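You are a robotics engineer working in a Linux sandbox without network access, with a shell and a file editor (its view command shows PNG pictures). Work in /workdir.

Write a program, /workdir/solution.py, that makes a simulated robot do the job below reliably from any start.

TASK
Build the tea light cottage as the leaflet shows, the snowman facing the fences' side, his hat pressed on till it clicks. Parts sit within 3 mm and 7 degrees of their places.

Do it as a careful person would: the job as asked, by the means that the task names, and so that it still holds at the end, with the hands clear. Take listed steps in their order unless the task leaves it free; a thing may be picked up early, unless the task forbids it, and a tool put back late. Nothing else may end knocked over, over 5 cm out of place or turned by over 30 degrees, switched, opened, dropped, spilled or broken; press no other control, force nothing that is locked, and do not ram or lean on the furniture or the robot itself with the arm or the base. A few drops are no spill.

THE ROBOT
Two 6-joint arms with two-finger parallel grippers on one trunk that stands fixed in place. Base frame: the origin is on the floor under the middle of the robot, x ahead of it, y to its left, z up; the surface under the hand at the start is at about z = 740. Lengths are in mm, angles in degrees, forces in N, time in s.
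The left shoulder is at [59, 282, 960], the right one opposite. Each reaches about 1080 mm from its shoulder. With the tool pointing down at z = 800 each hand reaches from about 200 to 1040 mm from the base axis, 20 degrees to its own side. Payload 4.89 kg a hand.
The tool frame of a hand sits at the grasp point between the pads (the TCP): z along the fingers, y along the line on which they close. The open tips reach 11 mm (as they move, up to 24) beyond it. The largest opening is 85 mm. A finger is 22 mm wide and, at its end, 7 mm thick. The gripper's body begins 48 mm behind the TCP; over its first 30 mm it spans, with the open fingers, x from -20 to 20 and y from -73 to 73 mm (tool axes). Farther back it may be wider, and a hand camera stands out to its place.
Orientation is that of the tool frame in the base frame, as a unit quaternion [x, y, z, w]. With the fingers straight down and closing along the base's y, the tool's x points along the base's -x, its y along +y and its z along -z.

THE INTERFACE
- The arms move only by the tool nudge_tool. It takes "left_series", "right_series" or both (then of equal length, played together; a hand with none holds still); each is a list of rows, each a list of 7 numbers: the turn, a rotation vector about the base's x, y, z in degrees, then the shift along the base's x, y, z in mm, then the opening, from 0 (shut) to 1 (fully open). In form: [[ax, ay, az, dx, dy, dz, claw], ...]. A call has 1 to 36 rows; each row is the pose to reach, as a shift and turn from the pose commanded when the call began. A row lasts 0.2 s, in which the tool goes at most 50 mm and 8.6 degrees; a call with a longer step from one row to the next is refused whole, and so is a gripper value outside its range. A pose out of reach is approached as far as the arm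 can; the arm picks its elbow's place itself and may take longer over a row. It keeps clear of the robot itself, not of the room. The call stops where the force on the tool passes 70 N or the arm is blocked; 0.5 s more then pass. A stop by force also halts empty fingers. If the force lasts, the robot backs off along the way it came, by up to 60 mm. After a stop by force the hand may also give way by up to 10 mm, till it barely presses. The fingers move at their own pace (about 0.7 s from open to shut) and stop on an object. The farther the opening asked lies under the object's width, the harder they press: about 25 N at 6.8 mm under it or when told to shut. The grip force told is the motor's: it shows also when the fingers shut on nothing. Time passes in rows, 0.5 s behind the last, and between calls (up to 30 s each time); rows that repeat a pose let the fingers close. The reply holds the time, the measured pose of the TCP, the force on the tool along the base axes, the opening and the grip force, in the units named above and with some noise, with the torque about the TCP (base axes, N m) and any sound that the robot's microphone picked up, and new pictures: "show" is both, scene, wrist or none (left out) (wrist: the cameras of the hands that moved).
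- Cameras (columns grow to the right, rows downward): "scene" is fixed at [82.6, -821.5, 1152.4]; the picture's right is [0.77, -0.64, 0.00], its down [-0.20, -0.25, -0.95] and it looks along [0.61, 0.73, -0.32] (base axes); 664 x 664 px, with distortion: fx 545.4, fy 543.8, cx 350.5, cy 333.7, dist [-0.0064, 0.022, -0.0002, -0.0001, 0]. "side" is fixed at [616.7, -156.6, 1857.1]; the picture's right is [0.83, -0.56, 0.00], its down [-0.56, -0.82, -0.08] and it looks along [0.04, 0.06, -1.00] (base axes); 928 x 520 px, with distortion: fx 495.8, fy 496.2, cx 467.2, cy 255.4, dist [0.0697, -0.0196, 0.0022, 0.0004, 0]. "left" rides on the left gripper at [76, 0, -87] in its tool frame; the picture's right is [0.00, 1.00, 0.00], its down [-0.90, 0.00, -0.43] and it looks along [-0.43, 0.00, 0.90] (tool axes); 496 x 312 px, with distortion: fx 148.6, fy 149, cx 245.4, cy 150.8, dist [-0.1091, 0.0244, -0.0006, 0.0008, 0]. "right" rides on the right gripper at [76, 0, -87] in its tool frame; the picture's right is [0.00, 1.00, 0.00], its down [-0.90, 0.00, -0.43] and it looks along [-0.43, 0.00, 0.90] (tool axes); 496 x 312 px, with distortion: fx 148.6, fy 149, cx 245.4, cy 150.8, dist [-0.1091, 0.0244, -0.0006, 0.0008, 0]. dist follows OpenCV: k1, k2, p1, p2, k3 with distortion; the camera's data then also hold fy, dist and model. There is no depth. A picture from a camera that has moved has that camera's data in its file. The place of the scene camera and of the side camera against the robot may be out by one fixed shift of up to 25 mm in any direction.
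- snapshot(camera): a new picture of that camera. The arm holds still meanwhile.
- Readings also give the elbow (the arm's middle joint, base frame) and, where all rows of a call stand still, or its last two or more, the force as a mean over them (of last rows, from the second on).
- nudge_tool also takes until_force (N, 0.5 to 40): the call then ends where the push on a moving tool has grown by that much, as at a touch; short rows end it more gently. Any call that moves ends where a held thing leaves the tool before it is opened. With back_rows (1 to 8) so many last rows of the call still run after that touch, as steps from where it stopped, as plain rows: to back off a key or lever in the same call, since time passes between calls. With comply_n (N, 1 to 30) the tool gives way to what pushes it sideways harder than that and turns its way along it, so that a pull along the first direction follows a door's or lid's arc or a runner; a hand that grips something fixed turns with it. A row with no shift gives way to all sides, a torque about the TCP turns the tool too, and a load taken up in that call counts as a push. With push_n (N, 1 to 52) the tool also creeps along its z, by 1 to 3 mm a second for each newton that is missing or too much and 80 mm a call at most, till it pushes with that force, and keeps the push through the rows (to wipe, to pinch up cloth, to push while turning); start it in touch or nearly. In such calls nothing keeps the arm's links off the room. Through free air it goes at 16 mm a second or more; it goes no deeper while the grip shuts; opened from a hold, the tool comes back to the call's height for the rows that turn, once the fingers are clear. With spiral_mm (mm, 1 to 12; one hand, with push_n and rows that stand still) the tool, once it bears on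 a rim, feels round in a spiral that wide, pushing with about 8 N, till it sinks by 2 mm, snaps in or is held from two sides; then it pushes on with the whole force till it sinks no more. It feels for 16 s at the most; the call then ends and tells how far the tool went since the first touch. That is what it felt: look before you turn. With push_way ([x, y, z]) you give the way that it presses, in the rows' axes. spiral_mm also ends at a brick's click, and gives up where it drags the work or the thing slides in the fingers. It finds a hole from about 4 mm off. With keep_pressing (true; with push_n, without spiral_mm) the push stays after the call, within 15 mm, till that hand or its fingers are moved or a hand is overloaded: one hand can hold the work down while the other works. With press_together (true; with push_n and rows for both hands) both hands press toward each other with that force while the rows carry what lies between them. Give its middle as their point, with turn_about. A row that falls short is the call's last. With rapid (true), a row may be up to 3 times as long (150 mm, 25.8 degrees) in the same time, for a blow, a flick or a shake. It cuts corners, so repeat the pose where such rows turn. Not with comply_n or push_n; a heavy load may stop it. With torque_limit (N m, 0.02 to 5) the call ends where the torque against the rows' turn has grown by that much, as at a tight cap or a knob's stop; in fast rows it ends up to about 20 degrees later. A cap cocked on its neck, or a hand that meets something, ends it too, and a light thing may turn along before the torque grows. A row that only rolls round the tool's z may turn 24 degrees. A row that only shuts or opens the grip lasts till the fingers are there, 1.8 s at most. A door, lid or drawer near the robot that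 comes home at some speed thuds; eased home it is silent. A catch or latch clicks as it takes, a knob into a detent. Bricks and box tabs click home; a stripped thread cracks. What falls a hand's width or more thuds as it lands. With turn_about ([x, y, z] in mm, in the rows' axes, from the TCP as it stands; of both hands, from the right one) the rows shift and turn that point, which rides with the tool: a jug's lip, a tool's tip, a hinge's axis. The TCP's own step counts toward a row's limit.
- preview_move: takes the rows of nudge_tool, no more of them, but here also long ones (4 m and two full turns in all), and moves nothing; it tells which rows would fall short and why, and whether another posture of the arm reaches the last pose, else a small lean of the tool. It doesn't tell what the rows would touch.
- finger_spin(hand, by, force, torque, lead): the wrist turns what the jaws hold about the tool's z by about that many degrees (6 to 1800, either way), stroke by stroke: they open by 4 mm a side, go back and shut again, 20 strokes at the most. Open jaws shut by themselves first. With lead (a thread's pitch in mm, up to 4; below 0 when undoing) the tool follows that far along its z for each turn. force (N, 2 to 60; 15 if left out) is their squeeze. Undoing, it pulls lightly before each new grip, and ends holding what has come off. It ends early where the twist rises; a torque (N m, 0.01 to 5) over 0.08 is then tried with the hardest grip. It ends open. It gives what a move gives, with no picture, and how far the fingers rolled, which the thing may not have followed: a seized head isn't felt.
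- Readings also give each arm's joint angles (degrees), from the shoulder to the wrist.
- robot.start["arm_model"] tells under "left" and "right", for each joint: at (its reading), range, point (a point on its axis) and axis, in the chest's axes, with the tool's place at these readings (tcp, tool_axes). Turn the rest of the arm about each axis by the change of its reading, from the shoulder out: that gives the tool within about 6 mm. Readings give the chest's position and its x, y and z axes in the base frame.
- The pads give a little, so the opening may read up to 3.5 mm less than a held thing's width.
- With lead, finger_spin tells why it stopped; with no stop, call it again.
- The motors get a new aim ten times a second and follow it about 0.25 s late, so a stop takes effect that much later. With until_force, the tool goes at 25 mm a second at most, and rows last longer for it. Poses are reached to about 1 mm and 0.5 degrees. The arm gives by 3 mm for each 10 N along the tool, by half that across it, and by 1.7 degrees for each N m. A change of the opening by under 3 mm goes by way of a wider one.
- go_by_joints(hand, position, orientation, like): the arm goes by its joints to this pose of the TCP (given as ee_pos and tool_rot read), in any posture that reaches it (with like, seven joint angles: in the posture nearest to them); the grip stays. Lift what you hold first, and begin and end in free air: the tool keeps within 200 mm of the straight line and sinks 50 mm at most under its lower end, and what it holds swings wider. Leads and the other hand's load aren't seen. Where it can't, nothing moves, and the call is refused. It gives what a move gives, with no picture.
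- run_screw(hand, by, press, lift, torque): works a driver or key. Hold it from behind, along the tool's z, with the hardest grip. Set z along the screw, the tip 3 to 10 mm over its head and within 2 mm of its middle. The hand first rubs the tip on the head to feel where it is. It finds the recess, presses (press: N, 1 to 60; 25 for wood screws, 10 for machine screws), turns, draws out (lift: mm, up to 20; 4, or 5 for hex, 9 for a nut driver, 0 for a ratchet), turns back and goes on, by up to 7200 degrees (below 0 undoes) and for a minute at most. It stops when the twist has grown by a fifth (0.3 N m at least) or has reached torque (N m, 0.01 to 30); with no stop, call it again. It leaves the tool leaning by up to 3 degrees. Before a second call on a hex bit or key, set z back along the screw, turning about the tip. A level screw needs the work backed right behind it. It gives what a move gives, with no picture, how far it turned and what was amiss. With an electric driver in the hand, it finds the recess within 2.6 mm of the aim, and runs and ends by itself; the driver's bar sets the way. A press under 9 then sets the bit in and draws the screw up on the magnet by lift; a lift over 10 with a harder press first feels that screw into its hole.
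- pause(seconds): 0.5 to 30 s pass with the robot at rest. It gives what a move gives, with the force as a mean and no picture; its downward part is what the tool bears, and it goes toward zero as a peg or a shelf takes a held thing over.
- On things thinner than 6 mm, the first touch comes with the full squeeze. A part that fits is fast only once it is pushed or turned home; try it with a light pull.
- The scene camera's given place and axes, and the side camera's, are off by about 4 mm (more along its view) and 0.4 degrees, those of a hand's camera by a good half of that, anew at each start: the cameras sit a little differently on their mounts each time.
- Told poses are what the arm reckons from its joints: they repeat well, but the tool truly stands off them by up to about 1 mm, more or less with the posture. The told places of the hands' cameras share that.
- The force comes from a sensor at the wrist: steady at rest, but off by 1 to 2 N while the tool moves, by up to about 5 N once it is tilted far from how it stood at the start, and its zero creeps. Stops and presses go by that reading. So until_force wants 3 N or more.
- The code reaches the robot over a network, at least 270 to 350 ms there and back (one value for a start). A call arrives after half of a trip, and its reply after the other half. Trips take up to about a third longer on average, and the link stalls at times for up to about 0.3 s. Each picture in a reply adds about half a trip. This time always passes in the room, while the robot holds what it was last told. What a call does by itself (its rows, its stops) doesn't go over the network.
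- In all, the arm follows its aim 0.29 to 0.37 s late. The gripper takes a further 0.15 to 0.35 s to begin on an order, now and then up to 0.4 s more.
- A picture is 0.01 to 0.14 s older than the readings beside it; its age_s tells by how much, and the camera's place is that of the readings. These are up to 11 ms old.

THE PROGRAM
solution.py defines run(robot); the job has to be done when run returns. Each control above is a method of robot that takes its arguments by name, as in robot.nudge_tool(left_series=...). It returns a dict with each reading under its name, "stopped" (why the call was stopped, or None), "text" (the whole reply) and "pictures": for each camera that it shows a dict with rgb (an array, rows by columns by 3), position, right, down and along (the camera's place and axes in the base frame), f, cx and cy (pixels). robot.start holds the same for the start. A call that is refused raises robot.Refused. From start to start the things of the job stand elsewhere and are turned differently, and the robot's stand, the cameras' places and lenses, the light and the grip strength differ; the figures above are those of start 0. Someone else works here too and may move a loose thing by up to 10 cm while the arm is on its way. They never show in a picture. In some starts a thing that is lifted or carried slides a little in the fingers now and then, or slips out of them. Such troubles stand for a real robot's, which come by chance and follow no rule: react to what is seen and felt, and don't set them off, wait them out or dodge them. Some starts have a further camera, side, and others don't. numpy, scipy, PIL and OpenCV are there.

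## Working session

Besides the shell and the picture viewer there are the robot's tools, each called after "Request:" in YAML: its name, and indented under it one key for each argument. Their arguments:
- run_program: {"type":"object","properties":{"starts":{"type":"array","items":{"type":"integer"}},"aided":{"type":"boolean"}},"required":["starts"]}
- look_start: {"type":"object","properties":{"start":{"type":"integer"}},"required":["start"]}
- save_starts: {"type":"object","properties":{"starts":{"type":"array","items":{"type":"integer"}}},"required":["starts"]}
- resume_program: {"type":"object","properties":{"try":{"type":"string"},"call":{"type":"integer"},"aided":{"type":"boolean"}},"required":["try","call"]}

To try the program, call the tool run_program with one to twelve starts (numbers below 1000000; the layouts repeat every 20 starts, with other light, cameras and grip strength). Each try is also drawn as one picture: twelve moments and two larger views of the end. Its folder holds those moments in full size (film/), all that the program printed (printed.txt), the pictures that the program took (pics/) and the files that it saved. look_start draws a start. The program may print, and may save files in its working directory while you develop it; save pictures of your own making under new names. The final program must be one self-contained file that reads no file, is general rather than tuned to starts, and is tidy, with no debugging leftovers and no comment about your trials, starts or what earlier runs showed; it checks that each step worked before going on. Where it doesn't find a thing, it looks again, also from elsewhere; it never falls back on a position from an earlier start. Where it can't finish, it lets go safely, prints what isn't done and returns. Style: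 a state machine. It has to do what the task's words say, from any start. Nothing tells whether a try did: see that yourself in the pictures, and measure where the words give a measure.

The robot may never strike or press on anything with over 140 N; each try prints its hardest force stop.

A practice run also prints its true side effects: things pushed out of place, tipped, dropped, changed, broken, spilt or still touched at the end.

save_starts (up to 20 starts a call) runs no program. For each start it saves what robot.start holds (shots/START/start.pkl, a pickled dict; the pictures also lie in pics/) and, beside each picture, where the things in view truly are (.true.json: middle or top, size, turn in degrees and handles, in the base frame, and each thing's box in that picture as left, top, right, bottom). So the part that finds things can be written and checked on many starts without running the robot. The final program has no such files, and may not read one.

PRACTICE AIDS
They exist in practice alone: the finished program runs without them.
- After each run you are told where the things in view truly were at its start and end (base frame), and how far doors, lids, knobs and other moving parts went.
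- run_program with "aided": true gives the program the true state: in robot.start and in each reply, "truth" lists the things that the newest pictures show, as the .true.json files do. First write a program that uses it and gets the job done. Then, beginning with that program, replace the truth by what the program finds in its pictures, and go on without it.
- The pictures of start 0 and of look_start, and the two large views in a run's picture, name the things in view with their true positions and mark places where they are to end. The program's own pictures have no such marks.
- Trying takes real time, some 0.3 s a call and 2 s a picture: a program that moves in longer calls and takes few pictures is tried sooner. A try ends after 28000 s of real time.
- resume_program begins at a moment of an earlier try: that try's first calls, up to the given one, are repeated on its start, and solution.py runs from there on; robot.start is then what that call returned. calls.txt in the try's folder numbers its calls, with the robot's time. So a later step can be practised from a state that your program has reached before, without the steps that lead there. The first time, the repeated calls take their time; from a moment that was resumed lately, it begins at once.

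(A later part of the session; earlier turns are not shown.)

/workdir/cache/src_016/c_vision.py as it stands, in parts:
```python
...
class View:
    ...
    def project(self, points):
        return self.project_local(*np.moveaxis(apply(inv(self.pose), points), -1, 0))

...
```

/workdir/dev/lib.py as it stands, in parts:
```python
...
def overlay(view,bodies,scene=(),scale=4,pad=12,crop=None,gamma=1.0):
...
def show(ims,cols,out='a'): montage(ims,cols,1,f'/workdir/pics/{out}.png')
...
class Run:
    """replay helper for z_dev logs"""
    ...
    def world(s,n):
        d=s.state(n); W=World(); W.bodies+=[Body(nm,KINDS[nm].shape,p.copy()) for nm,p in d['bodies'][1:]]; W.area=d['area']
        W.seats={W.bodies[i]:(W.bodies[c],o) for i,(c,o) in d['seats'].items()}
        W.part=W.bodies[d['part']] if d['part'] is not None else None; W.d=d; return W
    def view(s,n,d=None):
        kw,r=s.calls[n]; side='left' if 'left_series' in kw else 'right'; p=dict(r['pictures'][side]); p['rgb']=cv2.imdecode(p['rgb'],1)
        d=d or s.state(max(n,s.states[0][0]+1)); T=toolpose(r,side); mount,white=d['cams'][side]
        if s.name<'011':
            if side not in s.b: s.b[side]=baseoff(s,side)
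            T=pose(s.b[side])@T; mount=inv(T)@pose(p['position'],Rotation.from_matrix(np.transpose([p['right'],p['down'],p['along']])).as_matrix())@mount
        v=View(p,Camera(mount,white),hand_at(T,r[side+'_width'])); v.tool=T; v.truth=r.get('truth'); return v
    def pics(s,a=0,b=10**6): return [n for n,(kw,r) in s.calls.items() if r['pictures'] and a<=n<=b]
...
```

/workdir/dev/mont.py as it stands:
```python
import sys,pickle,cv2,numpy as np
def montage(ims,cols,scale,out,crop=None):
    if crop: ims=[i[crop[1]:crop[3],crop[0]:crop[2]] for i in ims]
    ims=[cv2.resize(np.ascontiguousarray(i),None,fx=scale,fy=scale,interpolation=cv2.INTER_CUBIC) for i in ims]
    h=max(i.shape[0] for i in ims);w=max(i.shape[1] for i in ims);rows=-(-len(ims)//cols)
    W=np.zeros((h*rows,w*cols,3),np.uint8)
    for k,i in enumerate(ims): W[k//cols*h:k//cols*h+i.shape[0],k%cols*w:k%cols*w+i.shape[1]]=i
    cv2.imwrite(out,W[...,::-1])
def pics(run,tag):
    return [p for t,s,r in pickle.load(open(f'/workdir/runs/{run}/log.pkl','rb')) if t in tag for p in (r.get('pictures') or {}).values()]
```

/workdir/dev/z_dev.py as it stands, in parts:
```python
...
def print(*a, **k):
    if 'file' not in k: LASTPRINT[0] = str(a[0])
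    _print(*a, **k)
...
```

```bash
cd /workdir && cat dev/z_dev.py dev/lib.py dev/brief.py dev/y_resume.py mk.sh dev/ed.py
```

```text
# ======== DEV ONLY ========
import pickle, time, traceback, os
np.set_printoptions(precision=1, suppress=True, linewidth=200)
BB = []; LOG = []; OUT = open('dev.txt', 'w'); TRUTH = []
def say(*a): print(*a, file=OUT, flush=True)
class Spy:
    def __init__(s, robot): s.r = robot; s.start = robot.start; s.Refused = robot.Refused; s.n = 0
    def nudge_tool(s, **kw):
        t = time.time(); rep = s.r.nudge_tool(**kw); rep['wall'] = time.time() - t; s.n += 1; side = 'left' if 'left_series' in kw else 'right'
        if rep.get('truth'): TRUTH[:] = rep['truth']
        rec = {k: v for k, v in rep.items() if k != 'pictures'}
        rec['pictures'] = {n: dict(p, rgb=cv2.imencode('.png', np.asarray(p['rgb']))[1]) for n, p in (rep.get('pictures') or {}).items() if n != 'side'}
        LOG.append(('call', s.n, kw, rec))
        extra = [l for l in rep['text'].split('\n') if l.strip() and not l.startswith(('left_', 'right_', 'chest', 'time', 'left joints', 'right joints', 'stopped in'))]
        opts = {k: v for k, v in kw.items() if 'series' not in k and k != 'show'}
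        if (opts and rep['stopped']) or rep['stopped'] or extra:
            say(f"    c{s.n} {list(opts.values())} z{rep[side+'_ee_pos'][2]} F{rep[side+'_contact_force']} T{rep[side+'_torque']} w{rep[side+'_width']}", 'F-STOP' if 'as much as was asked' in (rep['stopped'] or '') else (rep['stopped'] or '')[:150], ' | '.join(extra)[:200])
        return rep
def terr(b):
    c = [t for t in TRUTH if b.name.split()[-1] in t['name'] and (b.name in t['name'] or 'gable' not in b.name)]
    if not c: return ''
    t = min(c, key=lambda t: norm(b.middle - t['centre'])); per = 360 / max(KINDS[b.name].symmetry, KINDS[b.name].lookalikes)
    return f"[err {b.middle - t['centre']} yaw {(heading(b.pose) - t['yaw'] + per / 2) % per - per / 2:.0f} tilt {lean(b.pose):.0f}/{t['tilt']}]"
def snapshot_state(B):
    w = B.world; idx = {b: i for i, b in enumerate(w.bodies)}
    return dict(bodies=[(b.name, b.pose.copy()) for b in w.bodies], seats={idx[p]: (idx[c], o) for p, (c, o) in w.seats.items() if p in idx}, built=[idx.get(p) for p in B.built],
                cams={a.side: (a.camera.mount, a.camera.white) for a in B.arms}, area=w.area, part=idx.get(B.move.part) if B.move else None,
                grip=B.arm.grip if B.arm else None, side=B.arm.side if B.arm else None, goal=getattr(B, 'goal', None), offset=B.move.place.offset if B.move else None, first_grip=B.arm.first_grip if B.arm else None)
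def wrap(cls, name, post):
    f = getattr(cls, name)
    def g(s, *a, **k):
        t = time.process_time(); r = f(s, *a, **k); post(s, r, time.process_time() - t, *a); return r
    setattr(cls, name, g)
def post_state(name):
    def post(B, r, dt, *a):
        n = B.arms[0].robot.n; LOG.append(('state', n, name, snapshot_state(B))); m = B.move; x = ''
        if name == 'survey': x = '\n'.join(f'   {b.name} {b.pose[:3,3]} {heading(b.pose):.0f} l{lean(b.pose):.0f} {terr(b)}' for b in B.world.bodies[1:] if b not in B.world.seats) + '\n' + str([a.camera.mount[:3, 3] for a in B.arms])
        if name == 'choose' and m and r is State.LOOK: x = f'=== {len(B.built)} {m.part.name} {m.arm.side} cost {m.cost:.1f} final {m.place.final}'
        if name == 'look' and m: x = f'{m.part.pose[:3,3]} l{lean(m.part.pose):.0f} {terr(m.part)} slant {slant(m.part.pose @ m.grip):.0f} w{m.width}'
        if name == 'pick': x = f'w {B.arm.width}'
        if name in ('seat', 'press') and B.arm.load: x = f'height {B.height():.1f} side {(inv(B.goal) @ B.arm.load.pose)[:2,3]} {heading(inv(B.goal) @ B.arm.load.pose):.1f}'
        if name == 'recover': x = LASTPRINT[0]
        if name not in ('carry', 'align') or r.name not in ('ALIGN', 'SEAT'): say(f'c{n} {name}->{r.name} {dt:.0f}s', x)
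    return post
for _n in [s.name.lower() for s in State if s is not State.FINISH]: wrap(Builder, _n, post_state(_n))
_sl = Builder.sight_load
def sight_load(B, view, jolted=False):
    p = B.arm.load; T = B.arm.tool; before = T @ inv(B.arm.first_grip); r = _sl(B, view, jolted)
    d = T[:3, :3].T @ (p.pose - before)[:3, 3]; rv = T[:3, :3].T @ rotation_vector(p.pose @ inv(before))
    say(f'    load foot{d} rot{rv} {terr(p)}'); return r
Builder.sight_load = sight_load
LASTPRINT = ['']; _print = print
def print(*a, **k):
    if 'file' not in k: LASTPRINT[0] = str(a[0])
    _print(*a, **k)
_tr = World.track
def track(W, c, views, *a, **k):
    before = c.pose; r = _tr(W, c, views, *a, **k)
    (not r or norm((c.pose - before)[:3,3]) > 1.5 or LASTFIT[0] < 0.62) and say(f'    track {c.name} {r} d{(c.pose - before)[:3,3]} {heading(c.pose @ inv(before)):.1f} q{LASTFIT[0]:.2f}'); return r
World.track = track
LASTFIT = [0]; _fit = fit
def fit(*a, **k):
    LASTFIT[0] = _fit(*a, **k); return LASTFIT[0]
wrap(World, 'strayed', lambda W, r, dt, *a: say(f'    strayed {r} sh{LASTMERIT[0]:.2f}'))
wrap(Builder, 'sight_place', lambda B, r, dt, *a: say(f'    place d{(inv(B.move.place.pose) @ r)[:3,3]} q{LASTFIT[0]:.2f}'))
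wrap(World, 'settle', lambda W, r, dt, *a: say(f'    settle {r.body.name} sh{r.share:.2f} {r.body.pose[:3,3]} {heading(r.body.pose):.0f} l{lean(r.body.pose):.0f}'))
wrap(Search, 'best', lambda S, r, dt, *a: say(f'    best {r.body.name} sh{r.share:.2f} g{r.gain:.0f} {r.body.pose[:3,3]} l{lean(r.body.pose):.0f} {dt:.0f}s'))
_mp = misplacement
def misplacement(part, place):
    r = _mp(part, place); e = inv(place) @ part.pose
    say(f'    placed {part.name} d{r[0]:.1f} a{r[1]:.1f} {e[:3,3]} {rotation_vector(e)} q{LASTFIT[0]:.2f}'); return r
def run(robot):
    t0 = time.time(); LOG.append(('start', 0, None, {k: v for k, v in robot.start.items() if k != 'pictures'}))
    try: BB.append(Builder(Spy(robot))); BB[0].run()
    except Exception: say(traceback.format_exc()); print(traceback.format_exc()[-600:])
    finally: say(f'real {time.time() - t0:.0f}s cpu {time.process_time():.0f}s'); pickle.dump(LOG, open('log.pkl', 'wb'))
_lo = Builder.lower
def lower(B, h, force, step):
    r = _lo(B, h, force, step); e = inv(B.goal) @ B.arm.load.pose
    if r: say(f'      landed {e[:3,3]} {heading(e):.1f} f{force}')
    return r
Builder.lower = lower
wrap(World, 'missing', lambda W, r, dt, *a: say(f'    inspect {a[0].name} {r} q{LASTFIT[0]:.2f}'))
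wrap(Builder, 'calibrate', lambda B, r, dt, *a: say(f'    calib {r} q{LASTFIT[0]:.2f}'))
_mer = merit; LASTMERIT = [0]
def merit(*a, **k):
    r = _mer(*a, **k); LASTMERIT[0] = r.share; return r
wrap(Builder, 'in_place', lambda B, r, dt, *a: say(f'    in_place {r} sh{LASTMERIT[0]:.2f}'))
import glob,pickle,sys,time,re
import numpy as np
np.set_printoptions(precision=2,suppress=True,linewidth=170)
for f in sorted(glob.glob('/workdir/src/*.py')): exec(compile(open(f).read(),f,'exec'))
from mont import montage
def loadlog(run): return pickle.load(open(f'/workdir/runs/{run}/log.pkl','rb'))
def toolpose(rep,side): return pose(rep[side+'_ee_pos'],Rotation.from_quat(rep[side+'_tool_rot']).as_matrix())
def logviews(L,tags,cams=None):
    cams=cams or {s:Camera() for s in ('left','right','scene')}; V=[]; last={}
    for t,s,r in L:
        last.update(r); last['pictures']=r.get('pictures'); r=last
        if t in tags:
            for n,p in (r.get('pictures') or {}).items():
                if n in cams:
                    v=View(p,cams[n],Body('hand',hand_shape(int(round(min(r[s+'_width'],85)))),toolpose(r,s))); v.side=n; v.tag=t; V.append(v)
    return V
def overlay(view,bodies,scene=(),scale=4,pad=12,crop=None,gamma=1.0):
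    O=Outline(bodies,view,[b for b in scene if b not in bodies]); px=view.project(O.points)
    if crop is None:
        if not len(px): return np.zeros((10,10,3),'uint8')
        lo=np.maximum(px.min(0)-pad,0).astype(int); hi=np.minimum(px.max(0)+pad,view.size).astype(int)
    else: lo,hi=np.array(crop[:2]),np.array(crop[2:])
    im=view.rgb[lo[1]:hi[1],lo[0]:hi[0]]
    if scale>20: scale=scale/max(im.shape[:2])
    im=cv2.resize(np.ascontiguousarray(((im/255.)**gamma*255).astype('uint8')),None,fx=scale,fy=scale,interpolation=cv2.INTER_CUBIC)
    for p in px: cv2.circle(im,tuple(((p-lo+.5)*scale*16-8).round().astype(int)),14,(0,255,255),-1,cv2.LINE_AA,4)
    return im
def show(ims,cols,out='a'): montage(ims,cols,1,f'/workdir/pics/{out}.png')
SH={'plinth':plinth_pieces(),'post':post_pieces(),'side wall':wall_pieces(),'door':gable_pieces(1),'window':gable_pieces(0),'fence':fence_pieces(),'fir':fir_pieces(),'roof':roof_pieces(),'chimney':chimney_pieces(),'light':light_pieces(),'snowman':snowman_pieces(),'hat':hat_pieces(),'leaflet':leaflet_pieces(),'table':[(box(1500,1500,(-30,0)),'table')]}
SH={k:Shape(v) for k,v in SH.items()}
def truthbodies(T):
    out=[]
    for t in T:
        k=[n for n in list(SH)[:10] if n in t['name']]
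        if not k: continue
        k=k[0]; S=SH[k]; P=shift(*t['centre'])@turn(Z,t['yaw'])@pose(-S.middle)
        if k=='plinth': P[2,3]=740+PLINTH
        out.append(Body(k,S,P)); out[-1].t=t
    return out
def calibrated(s):
    L=loadlog(f'007_start{s}'); B=truthbodies(L[0][2]['truth']); V=logviews(L,['calib','survey'])
    for side in ('left','right'):
        W=[v for v in V if v.side==side]
        W[0].camera.white=table_white([v for v in W if v.tag=='survey'])
        fit(B[:1],W,[],(10,10,0,0,0,5),mount_spread=(3,3,8,.5,.5,.5),reaches=(6,4,2.5,1.5,1.5))
    return B,V
def ortho(V,P):
    ims=[]
    for v in V:
        px=v.project(P); ok=v.holds(px,3)&(px[...,1]<175)&(abs(px[...,0]-245)<200)
        im=sample(v.image,px); im[~ok]=np.nan; ims.append(im)
    import warnings; warnings.simplefilter('ignore')
    return np.nan_to_num(np.nanmedian(ims,0))

TAB=Body('table',TABLE,shift(600,0,740))

def drawn(view,bodies,scene,scale=1.25): return overlay(view,bodies,scene,scale=scale,crop=(0,0,496,250))
def errs(found,T):
    out=[]
    for t in T:
        c=[b for b in found if b.name.split()[-1] in t['name'] and (b.name in t['name'] or 'gable' not in b.name)]
        if not c: out.append(t['name'][-8:]+' MISSING'); continue
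        b=min(c,key=lambda b:norm(b.middle-t['centre'])); d=b.middle-t['centre']; per=360/KINDS[b.name].symmetry
        a=(heading(b.pose)-t['yaw']+per/2)%per-per/2 if per>20 else 0
        if norm(d)>4 or abs(a)>4 or abs(lean(b.pose)-t['tilt'])>4: out.append(f"{b.name} {d.round(1)} yaw{a:.0f} lean{lean(b.pose):.0f}/{t['tilt']}")
    return out
def cached(s,tags=('survey',)):
    bodies,cams=pickle.load(open(f'/workdir/cache/big{s}.pkl','rb')); L=loadlog(f'007_start{s}')
    return [TAB]+[Body(n,KINDS[n].shape,p) for n,p in bodies],logviews(L,tags,{k:Camera(*c) for k,c in cams.items()}),L[0][2]['truth']
class Run:
    """replay helper for z_dev logs"""
    def __init__(s,name):
        s.name=name; s.b={}; s.L=loadlog(name); s.calls={n:(kw,r) for t,n,kw,r in s.L if t=='call'}; s.states=[(n,k,d) for t,n,k,d in s.L if t=='state']; s.start=s.L[0][3]
    def state(s,n):
        """latest snapshot before call n"""
        return [x for x in s.states if x[0]<n][-1][2]
    def world(s,n):
        d=s.state(n); W=World(); W.bodies+=[Body(nm,KINDS[nm].shape,p.copy()) for nm,p in d['bodies'][1:]]; W.area=d['area']
        W.seats={W.bodies[i]:(W.bodies[c],o) for i,(c,o) in d['seats'].items()}
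        W.part=W.bodies[d['part']] if d['part'] is not None else None; W.d=d; return W
    def view(s,n,d=None):
        kw,r=s.calls[n]; side='left' if 'left_series' in kw else 'right'; p=dict(r['pictures'][side]); p['rgb']=cv2.imdecode(p['rgb'],1)
        d=d or s.state(max(n,s.states[0][0]+1)); T=toolpose(r,side); mount,white=d['cams'][side]
        if s.name<'011':
            if side not in s.b: s.b[side]=baseoff(s,side)
            T=pose(s.b[side])@T; mount=inv(T)@pose(p['position'],Rotation.from_matrix(np.transpose([p['right'],p['down'],p['along']])).as_matrix())@mount
        v=View(p,Camera(mount,white),hand_at(T,r[side+'_width'])); v.tool=T; v.truth=r.get('truth'); return v
    def pics(s,a=0,b=10**6): return [n for n,(kw,r) in s.calls.items() if r['pictures'] and a<=n<=b]
def sceneview(R,n,cam):
    kw,r=R.calls[n]; side='left' if 'left_series' in kw else 'right'; p=dict(r['pictures']['scene']); p['rgb']=cv2.imdecode(p['rgb'],1)
    v=View(p,cam,hand_at(toolpose(r,side),r[side+'_width'])); v.tool=toolpose(r,side); v.truth=r.get('truth'); return v
def scenecam(R,verbose=False):
    cam=Camera(); W=R.world(22); n0=[n for n in R.pics() if 'scene' in R.calls[n][1]['pictures']]; v=sceneview(R,n0[0],cam); v.n=n0[0]
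    pts=np.array([(x,y,740) for x in range(320,900,10) for y in range(-500,400,10)],float); px=v.project(pts); c=sample(v.rgb,px[v.holds(px)]).astype(float)
    cam.white=np.median(c[(np.ptp(c,axis=1)<0.22*c.max(1))&(c.mean(1)>.7*np.percentile(c.mean(1),80))],0)
    G=[b for b in W.bodies if b.name in ('plinth',*TRAYS) or b in W.seats]
    sh=Shape([(apply(b.pose,c),*col) for b in G for c,*col in b.shape.source])
    t=time.time(); m=merit(Body('all',sh,pose()),[v],W.without(*G),grid(36,1.5,v.pose[:3,0],v.pose[:3,1]))
    cam.mount=pose(-v.pose[:3,:3].T@m.body.pose[:3,3]); q=fit(G,[v],W.bodies,np.zeros(6),reaches=(4,2.5,1.5,1.5),mount_spread=(8,8,15,.5,.5,.5))
    if verbose: print(m.share,m.body.pose[:3,3],cam.mount[:3,3],rotation_vector(cam.mount),q,time.time()-t)
    return cam
def baseoff(R,sd):
    b=[]
    for n in R.pics():
        kw,r=R.calls[n]; side='left' if 'left_series' in kw else 'right'
        if side==sd: T=toolpose(r,side); b.append(np.array(r['pictures'][side]['position'])-T[:3,3]-T[:3,:3]@(75.7,0,-87))
    return np.median(b,0) if R.name<'011' else np.zeros(3)
def loadviews(R,kinds=('carry',)):
    """(n, world with the part at its pose as gripped, own view, truth entry) for each look with a load"""
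    grip=None; B={sd:baseoff(R,sd) for sd in ('left','right')}
    for n,k,d in R.states:
        if k=='pick':
            b=B[d['side']]; T=toolpose(R.calls[n][1],d['side']); grip=d['grip']@pose((T[:3,:3].T@b)*(1,0,1))
        if k in kinds and R.calls[n][1]['pictures']:
            W=R.world(n+1); v=R.view(n); p=W.part; p.pose=v.tool@inv(grip); W.grip=grip; W.b=b
            c=[t for t in v.truth if p.name.split()[-1] in t['name'] and (p.name in t['name'] or 'gable' not in p.name)]
            yield n,W,v,(min(c,key=lambda t:norm(p.middle-t['centre'])) if c else None)
class FakeRobot:
    Refused=RuntimeError
    def __init__(s,R,n):
        fake=dict(right=(1,0,0),down=(0,1,0),along=(0,0,1),position=(0,0,0))
        s.start=dict(R.start); s.start.update({k:v for k,v in R.calls[n][1].items() if k!='pictures'}); s.start['pictures']=dict(left=fake,right=fake)
def builder(R,n):
    B=Builder(FakeRobot(R,n)); W=B.world=R.world(n+1); W.area=W.area if W.area.shape==(2,2) else np.array([[280.,-650],[985,570]]); W.enclose()
    for a in B.arms: a.camera.mount,a.camera.white=W.d['cams'][a.side]
    return B
import sys,re
for f in sys.argv[1:]:
    print('#####',f); line=''
    for l in open(f'/workdir/runs/{f}/dev.txt'):
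        l=re.sub(r'\s+',' ',l.strip()).replace('[ ','[').replace(' ]',']').replace('-0. ','0 ').replace('-0.]','0]').replace('. ',' ').replace('.]',']')
        if '===' in l: print(line); line=l.split(' ')[0]+' '+l.split('===')[1].replace(' final True','').replace(' cost','')
        elif 'look->' in l: line+=' '+(re.search(r' l\d+',l).group(0)+' '+re.search(r'slant.*',l).group(0)).replace('slant ','s').replace('l0 ','').replace('s0 ','')
        elif l.startswith('load'): line+=' L'+re.search(r'foot(\[.*?\])',l).group(1)
        elif l.startswith('landed'): m=re.findall(r'-?[\d.]+',l); line+=f' ({float(m[0]):g},{float(m[1]):g},{float(m[2]):g}|{m[-1]})'
        elif l.startswith('placed'): line+=' P'+''.join(re.findall(r' [da][\d.]+',l))
        elif l.startswith('in_place'): line+=' '+l[9:].replace('True ','')
        elif l.startswith('strayed'): line+=' '+l.replace('strayed False sh','st')
        elif l.startswith('inspect') and 'True' in l: line+=' '+l
        elif 'heard' in l: line+=' <'+re.search('heard: (.*)',l).group(1)[:20]+'>'
        elif 'recover' in l or 'set_down' in l or 'search->' in l: line+='\n    '+l
        elif l.startswith(('real','Traceback')): line+=' '+l
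    print(line)

# ======== DEV: rebuild the Builder from a logged moment ========
def restore(robot, run, call):
    L = pickle.load(open(f'/workdir/runs/{run}/log.pkl', 'rb'))
    d = [x for x in L if x[0] == 'state' and x[1] <= call][-1][3]
    start = dict(L[0][3]); start.update({k: v for k, v in robot.start.items() if k != 'pictures'})
    fake = dict(right=(1, 0, 0), down=(0, 1, 0), along=(0, 0, 1), position=(0, 0, 0))
    start['pictures'] = dict(left=fake, right=fake)
    spy = Spy(robot); spy.start = start; spy.n = call
    LOG.append(('start', 0, None, L[0][3]))
    B = Builder(spy); W = B.world; BB.append(B)
    W.bodies += [Body(nm, KINDS[nm].shape, p.copy()) for nm, p in d['bodies'][1:]]
    W.area = d['area']; W.enclose(); B.surveyed = True
    W.seats = {W.bodies[i]: (W.bodies[c], o) for i, (c, o) in d['seats'].items()}
    B.built = [W.bodies[i] for i in d['built']]
    for a in B.arms:
        a.camera.mount, a.camera.white = d['cams'][a.side]
        a.opening = OPEN if a.width > 84 else a.width
        if a.side == d['side']: B.arm = a
    if d['part'] is not None and B.arm.reply[B.arm.side + '_gripper_force'] > 5:
        part, a = W.bodies[d['part']], B.arm
        a.hold(part); a.grip, a.first_grip, a.opening = d['grip'], d['first_grip'], 0
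        a.read(start)
        name, offset = STEPS[len(B.built)]
        outward = unit((offset[:3, 3] - STEPS[0][1][:3, 3]) * (1, 1, 0))
        B.move = Move(part, Place(B.plinth, d['offset'], KINDS[name].entry, True, 16 * outward), a, a.grip, a.width, 0)
        B.goal, B.guesses = d['goal'], Guesses(KINDS[name])
    LOG.append(('state', call, 'restore', snapshot_state(B)))
    return B
def experiment(body):
    def run(robot):
        try: body(robot)
        except Exception: say(traceback.format_exc()); print(traceback.format_exc()[-600:])
        finally: pickle.dump(LOG, open('log.pkl', 'wb'))
    return run
#!/bin/bash
cd /workdir
if [ "$1" = final ]; then cat src/*.py > solution.py; else cat src/*.py dev/z_dev.py > solution.py; fi
python3 -c "import ast;ast.parse(open('/workdir/solution.py').read())" && wc -l solution.py
def edit(p,*pairs):
    p='/workdir/'+p; s=open(p).read()
    for a,b in pairs:
        if isinstance(a,tuple):
            i=s.index(a[0]); a=s[i:s.index(a[1],i)]
        assert s.count(a)==1,(p,a,s.count(a))
        s=s.replace(a,b)
    open(p,'w').write(s)
```

```bash
cd /workdir && grep -n "c30[0-9]\|c31[0-9]\|c32[0-9]\|c33[0-9]\|c34[0-9]" -A3 runs/016_start30/dev.txt | cut -c1-330 | head -90
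```

```text
314:    c300 [6] z843.1 F[-0.4, 0.8, 1.8] T[-0.16, -0.03, 0.01] w5.9 F-STOP 
315-      landed [-0.7  0.1  1. ] -0.2 f6
316:c300 seat->CHECK 0s height 1.0 side [-0.7  0.1] -0.2
317-    place d[0.3 0.2 0.5] q0.82
318-    placed side wall d0.6 a0.5 [-0.6 -0.1  0.2] [-0.5  0.1  0.1] q0.71
319-    in_place True sh0.86
320:c303 check->CHOOSE 0s 
321:c303 choose->SEARCH 0s 
322-    best snowman sh0.51 g41 [ 430.2 -218.4  762.4] l103 5s
323:c308 search->CHOOSE 6s 
324:c308 choose->LOOK 1s === 9 snowman left cost 13.9 final False
325-    settle snowman sh0.56 [ 428.1 -221.1  755.4] -86 l90
326-    settle snowman sh0.57 [ 428.1 -220.4  755.3] -85 l90
327-    settle snowman sh0.55 [ 428.1 -221.1  755.4] -86 l90
--
332:    c316 [] z820.3 F[-1.1, 3.4, 0.0] T[-0.27, -0.07, -0.27] w84.7  left hand out of reach, approached as far as the arm can: row 13 (row 13: the arm would meet the other arm; short by 2.0 mm and 5.0 degrees)
333:    c317 [] z820.3 F[-1.0, 3.1, -0.1] T[-0.24, -0.08, -0.25] w84.7  left hand out of reach, approached as far as the arm can: row 1 (row 1: the arm would meet the other arm; short by 9.0 mm and 6.0 degrees)
334-    settle snowman sh0.66 [ 428.2 -221.4  755. ] 94 l90
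335-    settle snowman sh0.57 [ 428.1 -220.4  755.3] -85 l90
336-    settle snowman sh0.55 [ 428.1 -221.1  755.4] -86 l90
--
339:c317 look->PICK 25s [ 428.2 -221.4  755. ] l90  slant 60 w32
340:    c319 [] z820.3 F[-1.0, 2.9, 0.0] T[-0.23, -0.07, -0.24] w44.9  left hand out of reach, approached as far as the arm can: row 1 (row 1: the arm would meet the other arm; short by 9.0 mm and 6.0 degrees)
341:c319 recover->CHOOSE 0s Step 10: the left arm falls short.
342:c319 choose->LOOK 0s === 9 snowman right cost 6.7 final True
343-    settle snowman sh0.63 [ 428.6 -220.5  754.9] 94 l90
344-    settle snowman sh0.55 [ 428.6 -220.3  755. ] -86 l90
345-    settle snowman sh0.55 [ 428.6 -220.9  755.1] -86 l90
--
348:    c328 [] z848.3 F[-1.5, -0.4, 0.4] T[0.11, -0.15, 0.09] w84.7  right hand out of reach, approached as far as the arm can: row 3 (row 3: the arm would meet the robot's body; short by 7.0 mm and 0.0 degrees)
349-    settle snowman sh0.61 [ 428.7 -220.4  755.1] 95 l91
350-    settle snowman sh0.53 [ 428.5 -220.8  755. ] -86 l90
351-    settle snowman sh0.52 [ 428.5 -220.8  754.9] -86 l90
--
354:c328 look->PICK 20s [ 428.7 -220.4  755.1] l91  slant 31 w23
355:    c330 [] z848.3 F[-0.5, 0.0, 0.9] T[0.06, 0.0, 0.05] w34.8  right hand out of reach, approached as far as the arm can: row 1 (row 1: the arm would meet the robot's body; short by 10.0 mm and 1.0 degrees)
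356:c330 recover->CHOOSE 0s Step 10: the right arm falls short.
357:c330 choose->LOOK 0s === 9 snowman right cost 8.0 final True
358-    settle snowman sh0.63 [ 428.5 -220.6  755. ] 94 l90
359-    settle snowman sh0.55 [ 428.4 -220.5  755.1] -86 l90
360-    settle snowman sh0.56 [ 428.5 -221.   755. ] -86 l90
--
368:c335 look->PICK 20s [ 428.4 -220.6  755.2] l90  slant 31 w23
369:    c337 [] z848.3 F[-0.5, -0.4, 0.6] T[0.1, -0.02, 0.06] w35.2  right hand out of reach, approached as far as the arm can: row 3 (row 3: the arm would meet the robot's body; short by 5.0 mm and 0.0 degrees)
370:c337 recover->CHOOSE 0s Step 10: the right arm falls short.
371:c337 choose->LOOK 0s === 9 snowman left cost 8.7 final True
372-    settle snowman sh0.61 [ 428.4 -222.3  755. ] 94 l90
373-    settle snowman sh0.55 [ 428.1 -220.3  755.1] -85 l90
374-    settle snowman sh0.54 [ 428.1 -220.9  755.1] -86 l90
--
384:c345 look->PICK 24s [ 428.2 -222.4  754.9] l90  slant 33 w23
385-c350 pick->CARRY 0s w 22.9
386-    load foot[-0.1  0.3  0. ] rot[-1.9 -0.  -1.1] 
387-    place d[0.2 0.3 0.2] q0.75
```

```bash
cd /workdir && grep -n "c21[0-9]\|c22[0-9]\|c23[0-9]\|c24[0-9]\|c25[0-9]" -A3 runs/016_start20/dev.txt | cut -c1-260 | head -110
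```

```text
225:c216 look->PICK 34s [ 524.1 -272.7  741.3] l0  slant 15 w32
226-    strayed False sh0.49
227:c221 pick->CARRY 0s w 31.6
228:    c222 [] z835.0 F[-0.2, 1.0, 0.2] T[-0.15, -0.03, 0.04] w0.0 stopped in row 10 (right hand): the held thing left the tool; the commanded pose is now the measured one 
229:c223 recover->SEARCH 0s Step 10: the snowman has slipped.
230-    best snowman sh0.18 g16 [ 672.1 -487.7  771.9] l90 3s
231-    best snowman sh0.30 g19 [ 535.2 -242.4  755.9] l90 3s
232-    best snowman sh0.30 g19 [ 535.2 -242.4  755.9] l90 3s
233:c226 search->CHOOSE 10s 
234:c226 choose->LOOK 8s === 9 snowman right cost 10.0 final False
235-    settle snowman sh0.49 [ 535.7 -242.2  755.4] 161 l90
236-    settle snowman sh0.46 [ 535.3 -242.   755.3] 160 l90
237-    settle snowman sh0.48 [ 535.6 -242.1  755.4] 160 l90
--
249:c232 look->PICK 42s [ 535.8 -242.3  755.3] l90  slant 16 w32
250-    strayed False sh0.45
251:c237 pick->CARRY 0s w 31.9
252-    load foot[-0.1  0.3 -0.4] rot[-0.  -0.   0.2] 
253-    place d[0. 0. 0.] q0.25
254-    load foot[-0.1  0.2 -0.5] rot[-0.   0.   0.2] 
--
256:    c241 [3] z773.5 F[1.2, 0.4, 0.8] T[-0.07, 0.1, 0.07] w31.9 F-STOP 
257-      landed [-0.5 -0.4  0.2] 0.0 f3
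258:    c242 [6] z773.5 F[0.9, 0.3, 1.0] T[-0.06, 0.04, 0.06] w31.9 F-STOP 
259-      landed [-0.4 -0.4  0.3] 0.0 f6
260:c242 seat->CHECK 0s height -0.6 side [-0.4 -0.4] 0.0
261-    place d[0. 0. 0.] q0.27
262-    placed snowman d0.8 a1.1 [-0.9 -0.5  0.5] [-0.9  0.5  0.4] q0.59
263-    in_place True sh0.60
264:c245 check->CHOOSE 0s 
265:c245 choose->LOOK 0s === 9 snowman left cost 11.0 final True
266-    settle snowman sh0.55 [ 419.8 -180.5  755. ] 81 l90
267-    settle snowman sh0.55 [ 419.8 -180.5  755. ] 81 l90
268-    settle snowman sh0.55 [ 419.8 -180.6  755. ] 81 l90
--
280:c254 look->PICK 36s [ 419.9 -180.5  755. ] l90  slant 31 w32
281-    strayed False sh0.47
282:c259 pick->CARRY 0s w 31.6
283-    load foot[-3.8  0.3  2.2] rot[-1.1 -0.1  0.7] 
284-    place d[-2.1  0.4  0.1] q0.73
285-    load foot[-3.4  0.5  1.8] rot[-2.6 -0.1  1.6] 
```

```bash
cd /workdir && sed -n 385,440p runs/016_start30/dev.txt | cut -c1-220; echo; sed -n 282,340p runs/016_start20/dev.txt | cut -c1-220
```

```text
c350 pick->CARRY 0s w 22.9
    load foot[-0.1  0.3  0. ] rot[-1.9 -0.  -1.1] 
    place d[0.2 0.3 0.2] q0.75
    load foot[-0.   0.3  0. ] rot[-1.9 -0.  -1.1] 
    place d[0.1 0.4 0.4] q0.68
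    c355 [3] z818.6 F[1.0, 1.1, 1.9] T[0.01, 0.1, -0.11] w22.4 F-STOP 
      landed [ 0.3  0.2 10.6] -0.1 f3
    c356 [5] z818.6 F[0.8, 1.4, 1.9] T[-0.04, 0.07, -0.08] w22.4 F-STOP 
      landed [ 0.4  0.  10.6] -0.1 f5
    c357 [8] z818.5 F[0.5, 1.1, 2.0] T[0.03, 0.07, -0.04] w22.4 F-STOP 
      landed [ 0.4 -0.1 10.6] -0.1 f8
    c358 [13] z818.2 F[1.9, 0.7, 2.5] T[0.02, 0.02, -0.07] w22.4 F-STOP 
      landed [-0.6 -1.2 10.1] -0.1 f13
c359 seat->ALIGN 0s height 15.7 side [ 0.4 -0.2] -0.1
    load foot[-0.   0.4  0. ] rot[-1.7 -0.  -1. ] 
    place d[0.2 0.3 0.3] q0.66
    c362 [3] z818.9 F[0.5, 1.7, 1.8] T[-0.01, 0.09, -0.09] w22.4 F-STOP 
      landed [ 0.2  0.1 10.8] -0.2 f3
    c363 [5] z818.8 F[0.6, 1.4, 1.9] T[0.01, 0.09, -0.07] w22.4 F-STOP 
      landed [ 0.3 -0.  10.8] -0.2 f5
    c364 [8] z818.9 F[1.0, 1.0, 1.8] T[0.04, 0.12, -0.13] w22.4 F-STOP 
      landed [ 0.5 -0.2 10.9] -0.3 f8
    c365 [13] z818.8 F[0.9, 1.0, 2.4] T[-0.01, 0.04, -0.07] w22.4 F-STOP 
      landed [ 0.2 -0.  10.8] -0.6 f13
c366 seat->ALIGN 0s height 16.0 side [-0.2  0.2] -0.5
    load foot[-0.1  0.4  0. ] rot[-2.  -0.  -1.2] 
    place d[0.3 0.1 0.2] q0.66
    c369 [3] z818.5 F[0.5, 1.9, 1.8] T[0.05, 0.11, -0.12] w22.4 F-STOP 
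      landed [-0.9 -0.5 10.6] -0.3 f3
    c370 [5] z818.2 F[0.8, 1.3, 1.9] T[0.04, 0.06, -0.05] w22.4 F-STOP 
      landed [-0.6 -0.8 10.3] -0.2 f5
    c371 [8] z818.1 F[0.3, 0.9, 1.6] T[0.04, 0.07, -0.05] w22.4 F-STOP 
      landed [-0.6 -0.8 10.3] -0.3 f8
    c372 [13] z818.1 F[0.3, 0.7, 3.0] T[0.03, 0.06, -0.05] w22.4 F-STOP 
      landed [-0.7 -0.5 10.3] -0.3 f13
c373 seat->ALIGN 0s height 16.4 side [-0.7 -0.4] -0.3
    load foot[-0.1  0.3 -0. ] rot[-1.6 -0.  -0.9] 
    place d[0.3 0.2 0.3] q0.67
    c376 [3] z822.3 F[0.6, 1.6, 1.4] T[0.0, 0.03, -0.02] w22.4 F-STOP 
      landed [ 0.3  0.1 14.4] 2.1 f3
    c377 [5] z822.1 F[1.0, 1.2, 1.3] T[0.02, 0.04, -0.06] w22.4 F-STOP 
      landed [ 0.2 -0.  14.2] 2.0 f5
    c378 [8] z821.8 F[1.2, 0.8, 1.6] T[0.01, 0.04, -0.07] w22.4 F-STOP 
      landed [-0.2 -0.1 13.9] 2.1 f8
    c379 [13] z821.8 F[1.1, 0.5, 2.0] T[-0.04, 0.01, -0.03] w22.4 F-STOP 
      landed [-0.2  0.1 14. ] 2.1 f13
c380 seat->ALIGN 0s height 19.8 side [0.1 0.3] 2.1
    load foot[3.4 0.4 2.1] rot[-2.  -0.1 -1.1] 
    place d[ 0.  -0.2  0.3] q0.70
    c383 [3] z822.8 F[0.9, 1.1, 2.2] T[0.07, 0.12, -0.11] w22.4 F-STOP 
      landed [ 0.5  0.2 10.8] -3.1 f3
    c384 [5] z822.8 F[1.1, 0.9, 2.5] T[0.06, 0.12, -0.1] w22.4 F-STOP 
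      landed [ 0.5  0.1 10.8] -3.1 f5
    c385 [8] z822.2 F[1.5, 0.4, 2.9] T[0.05, 0.09, -0.13] w22.4 F-STOP 
      landed [ 0.   0.4 10.2] -3.0 f8
    c386 [13] z822.1 F[1.2, 0.3, 2.5] T[0.01, 0.01, -0.04] w22.4 F-STOP 

c259 pick->CARRY 0s w 31.6
    load foot[-3.8  0.3  2.2] rot[-1.1 -0.1  0.7] 
    place d[-2.1  0.4  0.1] q0.73
    load foot[-3.4  0.5  1.8] rot[-2.6 -0.1  1.6] 
    place d[-1.9  0.6  0.1] q0.81
    c265 [3] z794.8 F[0.1, -1.3, 0.2] T[0.0, 0.07, -0.22] w31.6 F-STOP 
      landed [ 0.4 -0.1  6.8] -0.1 f3
    c266 [5] z794.8 F[-0.3, -1.1, 0.6] T[0.01, 0.06, -0.19] w31.6 F-STOP 
      landed [ 0.4 -0.   6.8] -0.1 f5
    c268 [6] z794.7 F[0.2, -1.3, 0.3] T[-0.03, 0.1, -0.22] w31.6 F-STOP 
      landed [0.3 0.1 6.7] -0.2 f6
    c269 [13] z794.7 F[0.5, -1.4, 0.4] T[-0.03, 0.14, -0.25] w31.6 F-STOP 
      landed [0.4 0.1 6.7] -0.2 f13
    load foot[-4.3  0.8  0.9] rot[-4.8 -2.3  2.7] 
c270 seat->ALIGN 1s height 15.7 side [0.4 1.3] -2.6
    load foot[ 0.3  0.1 -0.3] rot[-1.2 -0.1  0.6] 
    place d[-2.   0.4  0.2] q0.75
    c273 [3] z794.0 F[0.2, -1.9, 0.1] T[-0.03, 0.1, -0.21] w31.6 F-STOP 
      landed [-0.1 -0.1  6.5] 1.4 f3
    c275 [6] z793.5 F[-0.3, -1.5, 0.1] T[-0.05, 0.14, -0.21] w31.6 F-STOP 
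      landed [-0.4 -0.6  6.1] 1.3 f6
    c276 [13] z793.5 F[-0.8, -1.8, 1.2] T[-0.02, 0.13, -0.26] w31.6 F-STOP 
      landed [-0.4 -0.6  6.1] 1.2 f13
    load foot[ 0.3  0.1 -0.4] rot[-1.8 -0.1  0.9] 
c277 seat->ALIGN 0s height 15.8 side [-0.2  0.5] 0.5
    load foot[-0.2 -0.   0.1] rot[-0.4 -0.   0.2] 
    place d[-2.   0.6  0.2] q0.74
    c280 [3] z794.4 F[0.4, -1.6, -0.5] T[-0.07, 0.08, -0.23] w31.6 F-STOP 
      landed [0.1 1.2 6.9] 0.6 f3
    c281 [5] z794.4 F[0.1, -1.4, 0.0] T[-0.05, 0.06, -0.19] w31.6 F-STOP 
      landed [0.1 1.1 6.9] 0.6 f5
    c283 [6] z794.3 F[0.5, -1.8, -0.2] T[-0.05, 0.09, -0.2] w31.6 F-STOP 
      landed [0.5 1.1 6.9] 0.5 f6
    c284 [13] z794.3 F[0.3, -2.2, 0.2] T[-0.11, 0.15, -0.26] w31.6 F-STOP 
      landed [0.6 1.1 6.9] 0.7 f13
    load foot[-0.6 -0.  -0.5] rot[-0.2 -1.5  0.1] 
c285 seat->ALIGN 0s height 15.5 side [-0.4  1. ] 0.9
    load foot[ 0.2  0.  -0. ] rot[-0.6  0.1  0.3] 
    place d[-2.2  0.7  0.3] q0.71
    c288 [3] z793.5 F[0.4, -2.2, -0.2] T[-0.08, 0.12, -0.26] w31.6 F-STOP 
      landed [-0.3  0.2  6.5] -0.7 f3
    c290 [6] z793.1 F[-0.3, -2.4, 0.6] T[-0.12, 0.12, -0.23] w31.6 F-STOP 
      landed [ 0.1 -0.1  6.1] -0.8 f6
    c291 [13] z793.1 F[-0.1, -2.8, 0.3] T[-0.14, 0.16, -0.25] w31.6 F-STOP 
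      landed [ 0.1 -0.1  6.2] -0.8 f13
    load foot[0.5 0.  0.2] rot[-1.1  0.8  0.6] 
c292 seat->ALIGN 0s height 15.5 side [0.1 0.5] -1.3
    load foot[-0.2 -0.   0.2] rot[ 0.  0. -0.] 
    place d[-1.9  0.7  0.3] q0.88
    c295 [3] z793.8 F[0.4, -2.3, 0.2] T[-0.03, 0.12, -0.25] w31.6 F-STOP 
      landed [-0.2  0.1  6.4] -0.9 f3
    c296 [5] z793.8 F[0.2, -2.5, -0.1] T[-0.07, 0.14, -0.23] w31.6 F-STOP 
      landed [-0.1  0.   6.5] -0.9 f5
    c298 [6] z793.4 F[-0.2, -2.7, 0.3] T[-0.08, 0.15, -0.26] w31.6 F-STOP 
      landed [-0.5 -0.3  6.1] -0.9 f6
    c299 [13] z793.3 F[-0.2, -2.3, 0.5] T[-0.17, 0.16, -0.21] w31.6 F-STOP 
      landed [-0.5 -0.4  6.1] -0.8 f13
    load foot[-0.4 -0.  -0.1] rot[-0.1 -0.6  0. ] 
c300 seat->ALIGN 0s height 15.6 side [-0.   0.8] -1.0
```

```bash
cd /workdir/dev && export OMP_NUM_THREADS=1 OPENBLAS_NUM_THREADS=1 && cat > t61.py <<'E'
from lib import *
R=Run('016_start30')
print(R.pics(303,365))
ims=[]
for n in R.pics(338,356):
    v=R.view(n); W=R.world(346 if n<=347 else n+1); p=W.part
    if n>348:
        p.pose=v.tool@inv(W.d['grip'])
    px=v.project(p.corners); lo=np.maximum(px.min(0)-12,0).astype(int); hi=np.minimum(px.max(0)+12,v.size).astype(int)
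    ims.append(overlay(v,[p],W.bodies,scale=330,crop=(*lo,*hi)))
    im=v.rgb[lo[1]:hi[1],lo[0]:hi[0]]; s=330/max(im.shape[:2]); ims.append(cv2.resize(np.ascontiguousarray(im),None,fx=s,fy=s,interpolation=cv2.INTER_CUBIC))
show(ims,4)
E
python3 t61.py
```

```text
[303, 306, 307, 308, 312, 313, 314, 316, 317, 319, 323, 324, 325, 327, 328, 330, 331, 332, 333, 335, 337, 340, 341, 342, 344, 345, 347, 352, 353, 359, 360]
```

View /workdir/pics/a.png

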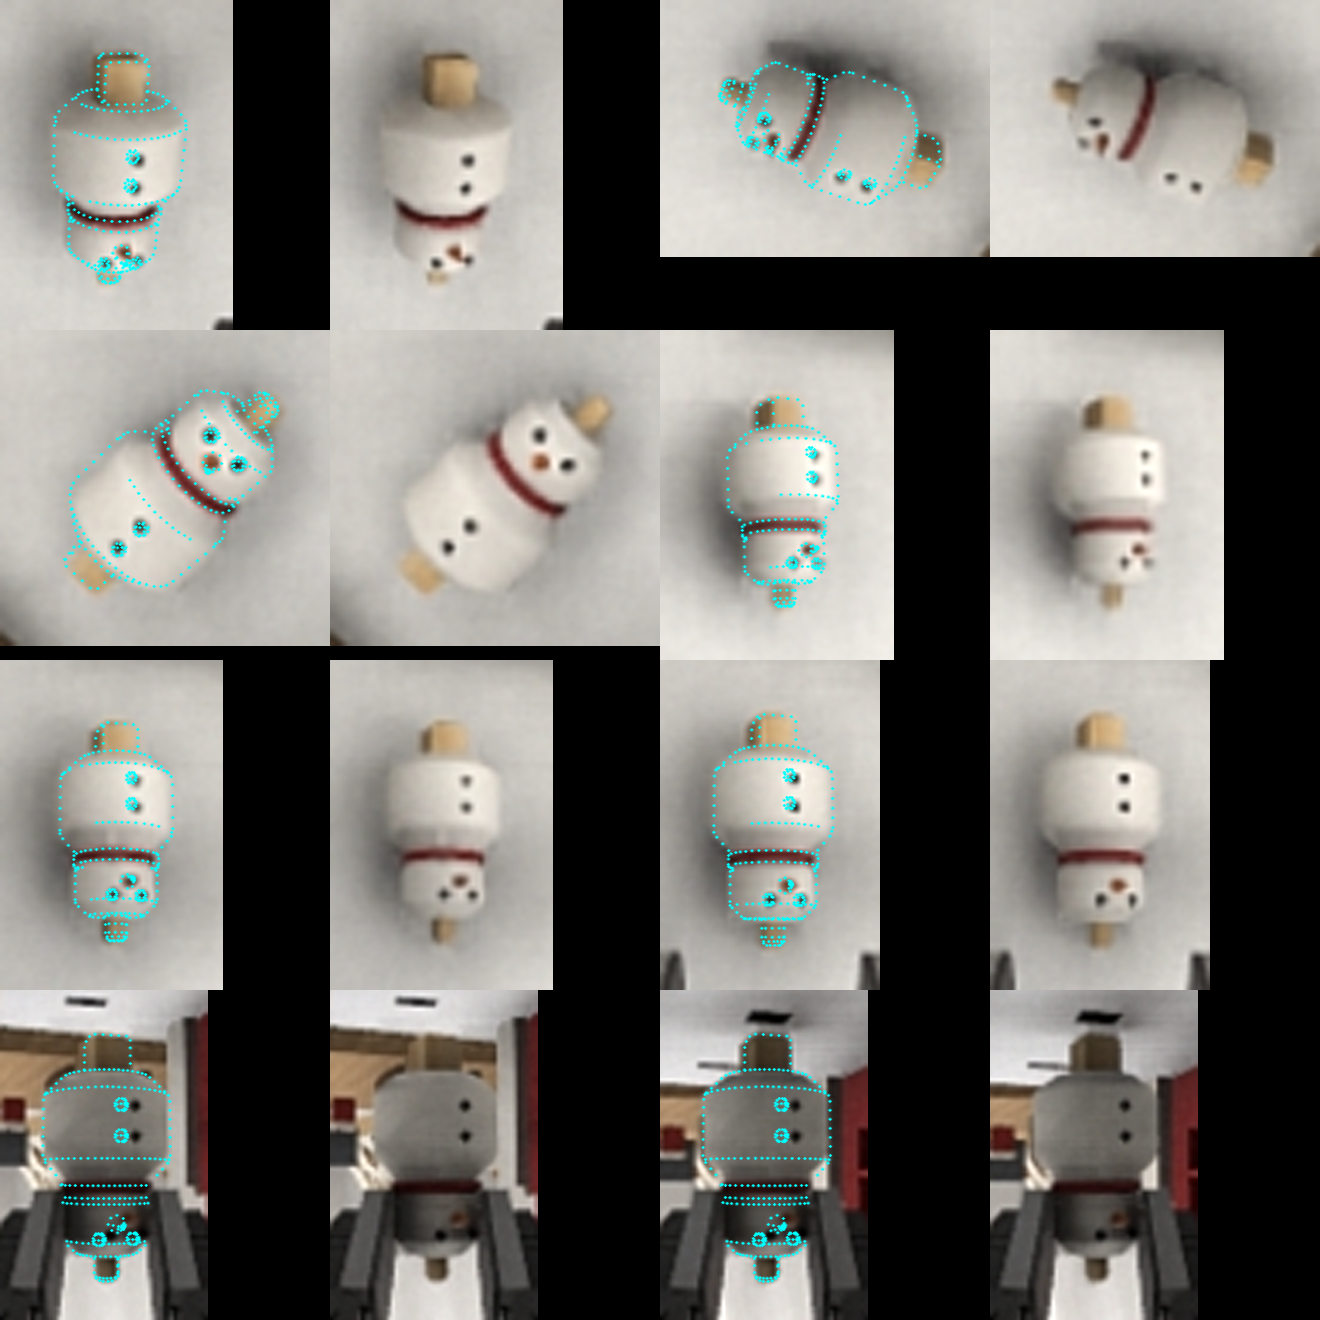

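```bash
cd /workdir/dev && export OMP_NUM_THREADS=1 OPENBLAS_NUM_THREADS=1 && cat > t61.py <<'E'
from lib import *
R=Run('016_start20')
print(R.pics(245,285))
ims=[]
for n in R.pics(250,272):
    v=R.view(n); W=R.world(255 if n<=257 else n+1); p=W.part
    if n>258:
        p.pose=v.tool@inv(W.d['grip'])
    px=v.project(p.corners); pad=12 if n<258 else 25; lo=np.maximum(px.min(0)-pad,0).astype(int); hi=np.minimum(px.max(0)+pad,v.size).astype(int)
    ims.append(overlay(v,[p],W.bodies,scale=330,crop=(*lo,*hi)))
    im=v.rgb[lo[1]:hi[1],lo[0]:hi[0]]; s=330/max(im.shape[:2]); ims.append(cv2.resize(np.ascontiguousarray(im),None,fx=s,fy=s,interpolation=cv2.INTER_CUBIC))
show(ims,4)
E
python3 t61.py
```

```text
[245, 248, 249, 250, 253, 254, 256, 262, 263, 270, 271, 277, 278, 285]
```

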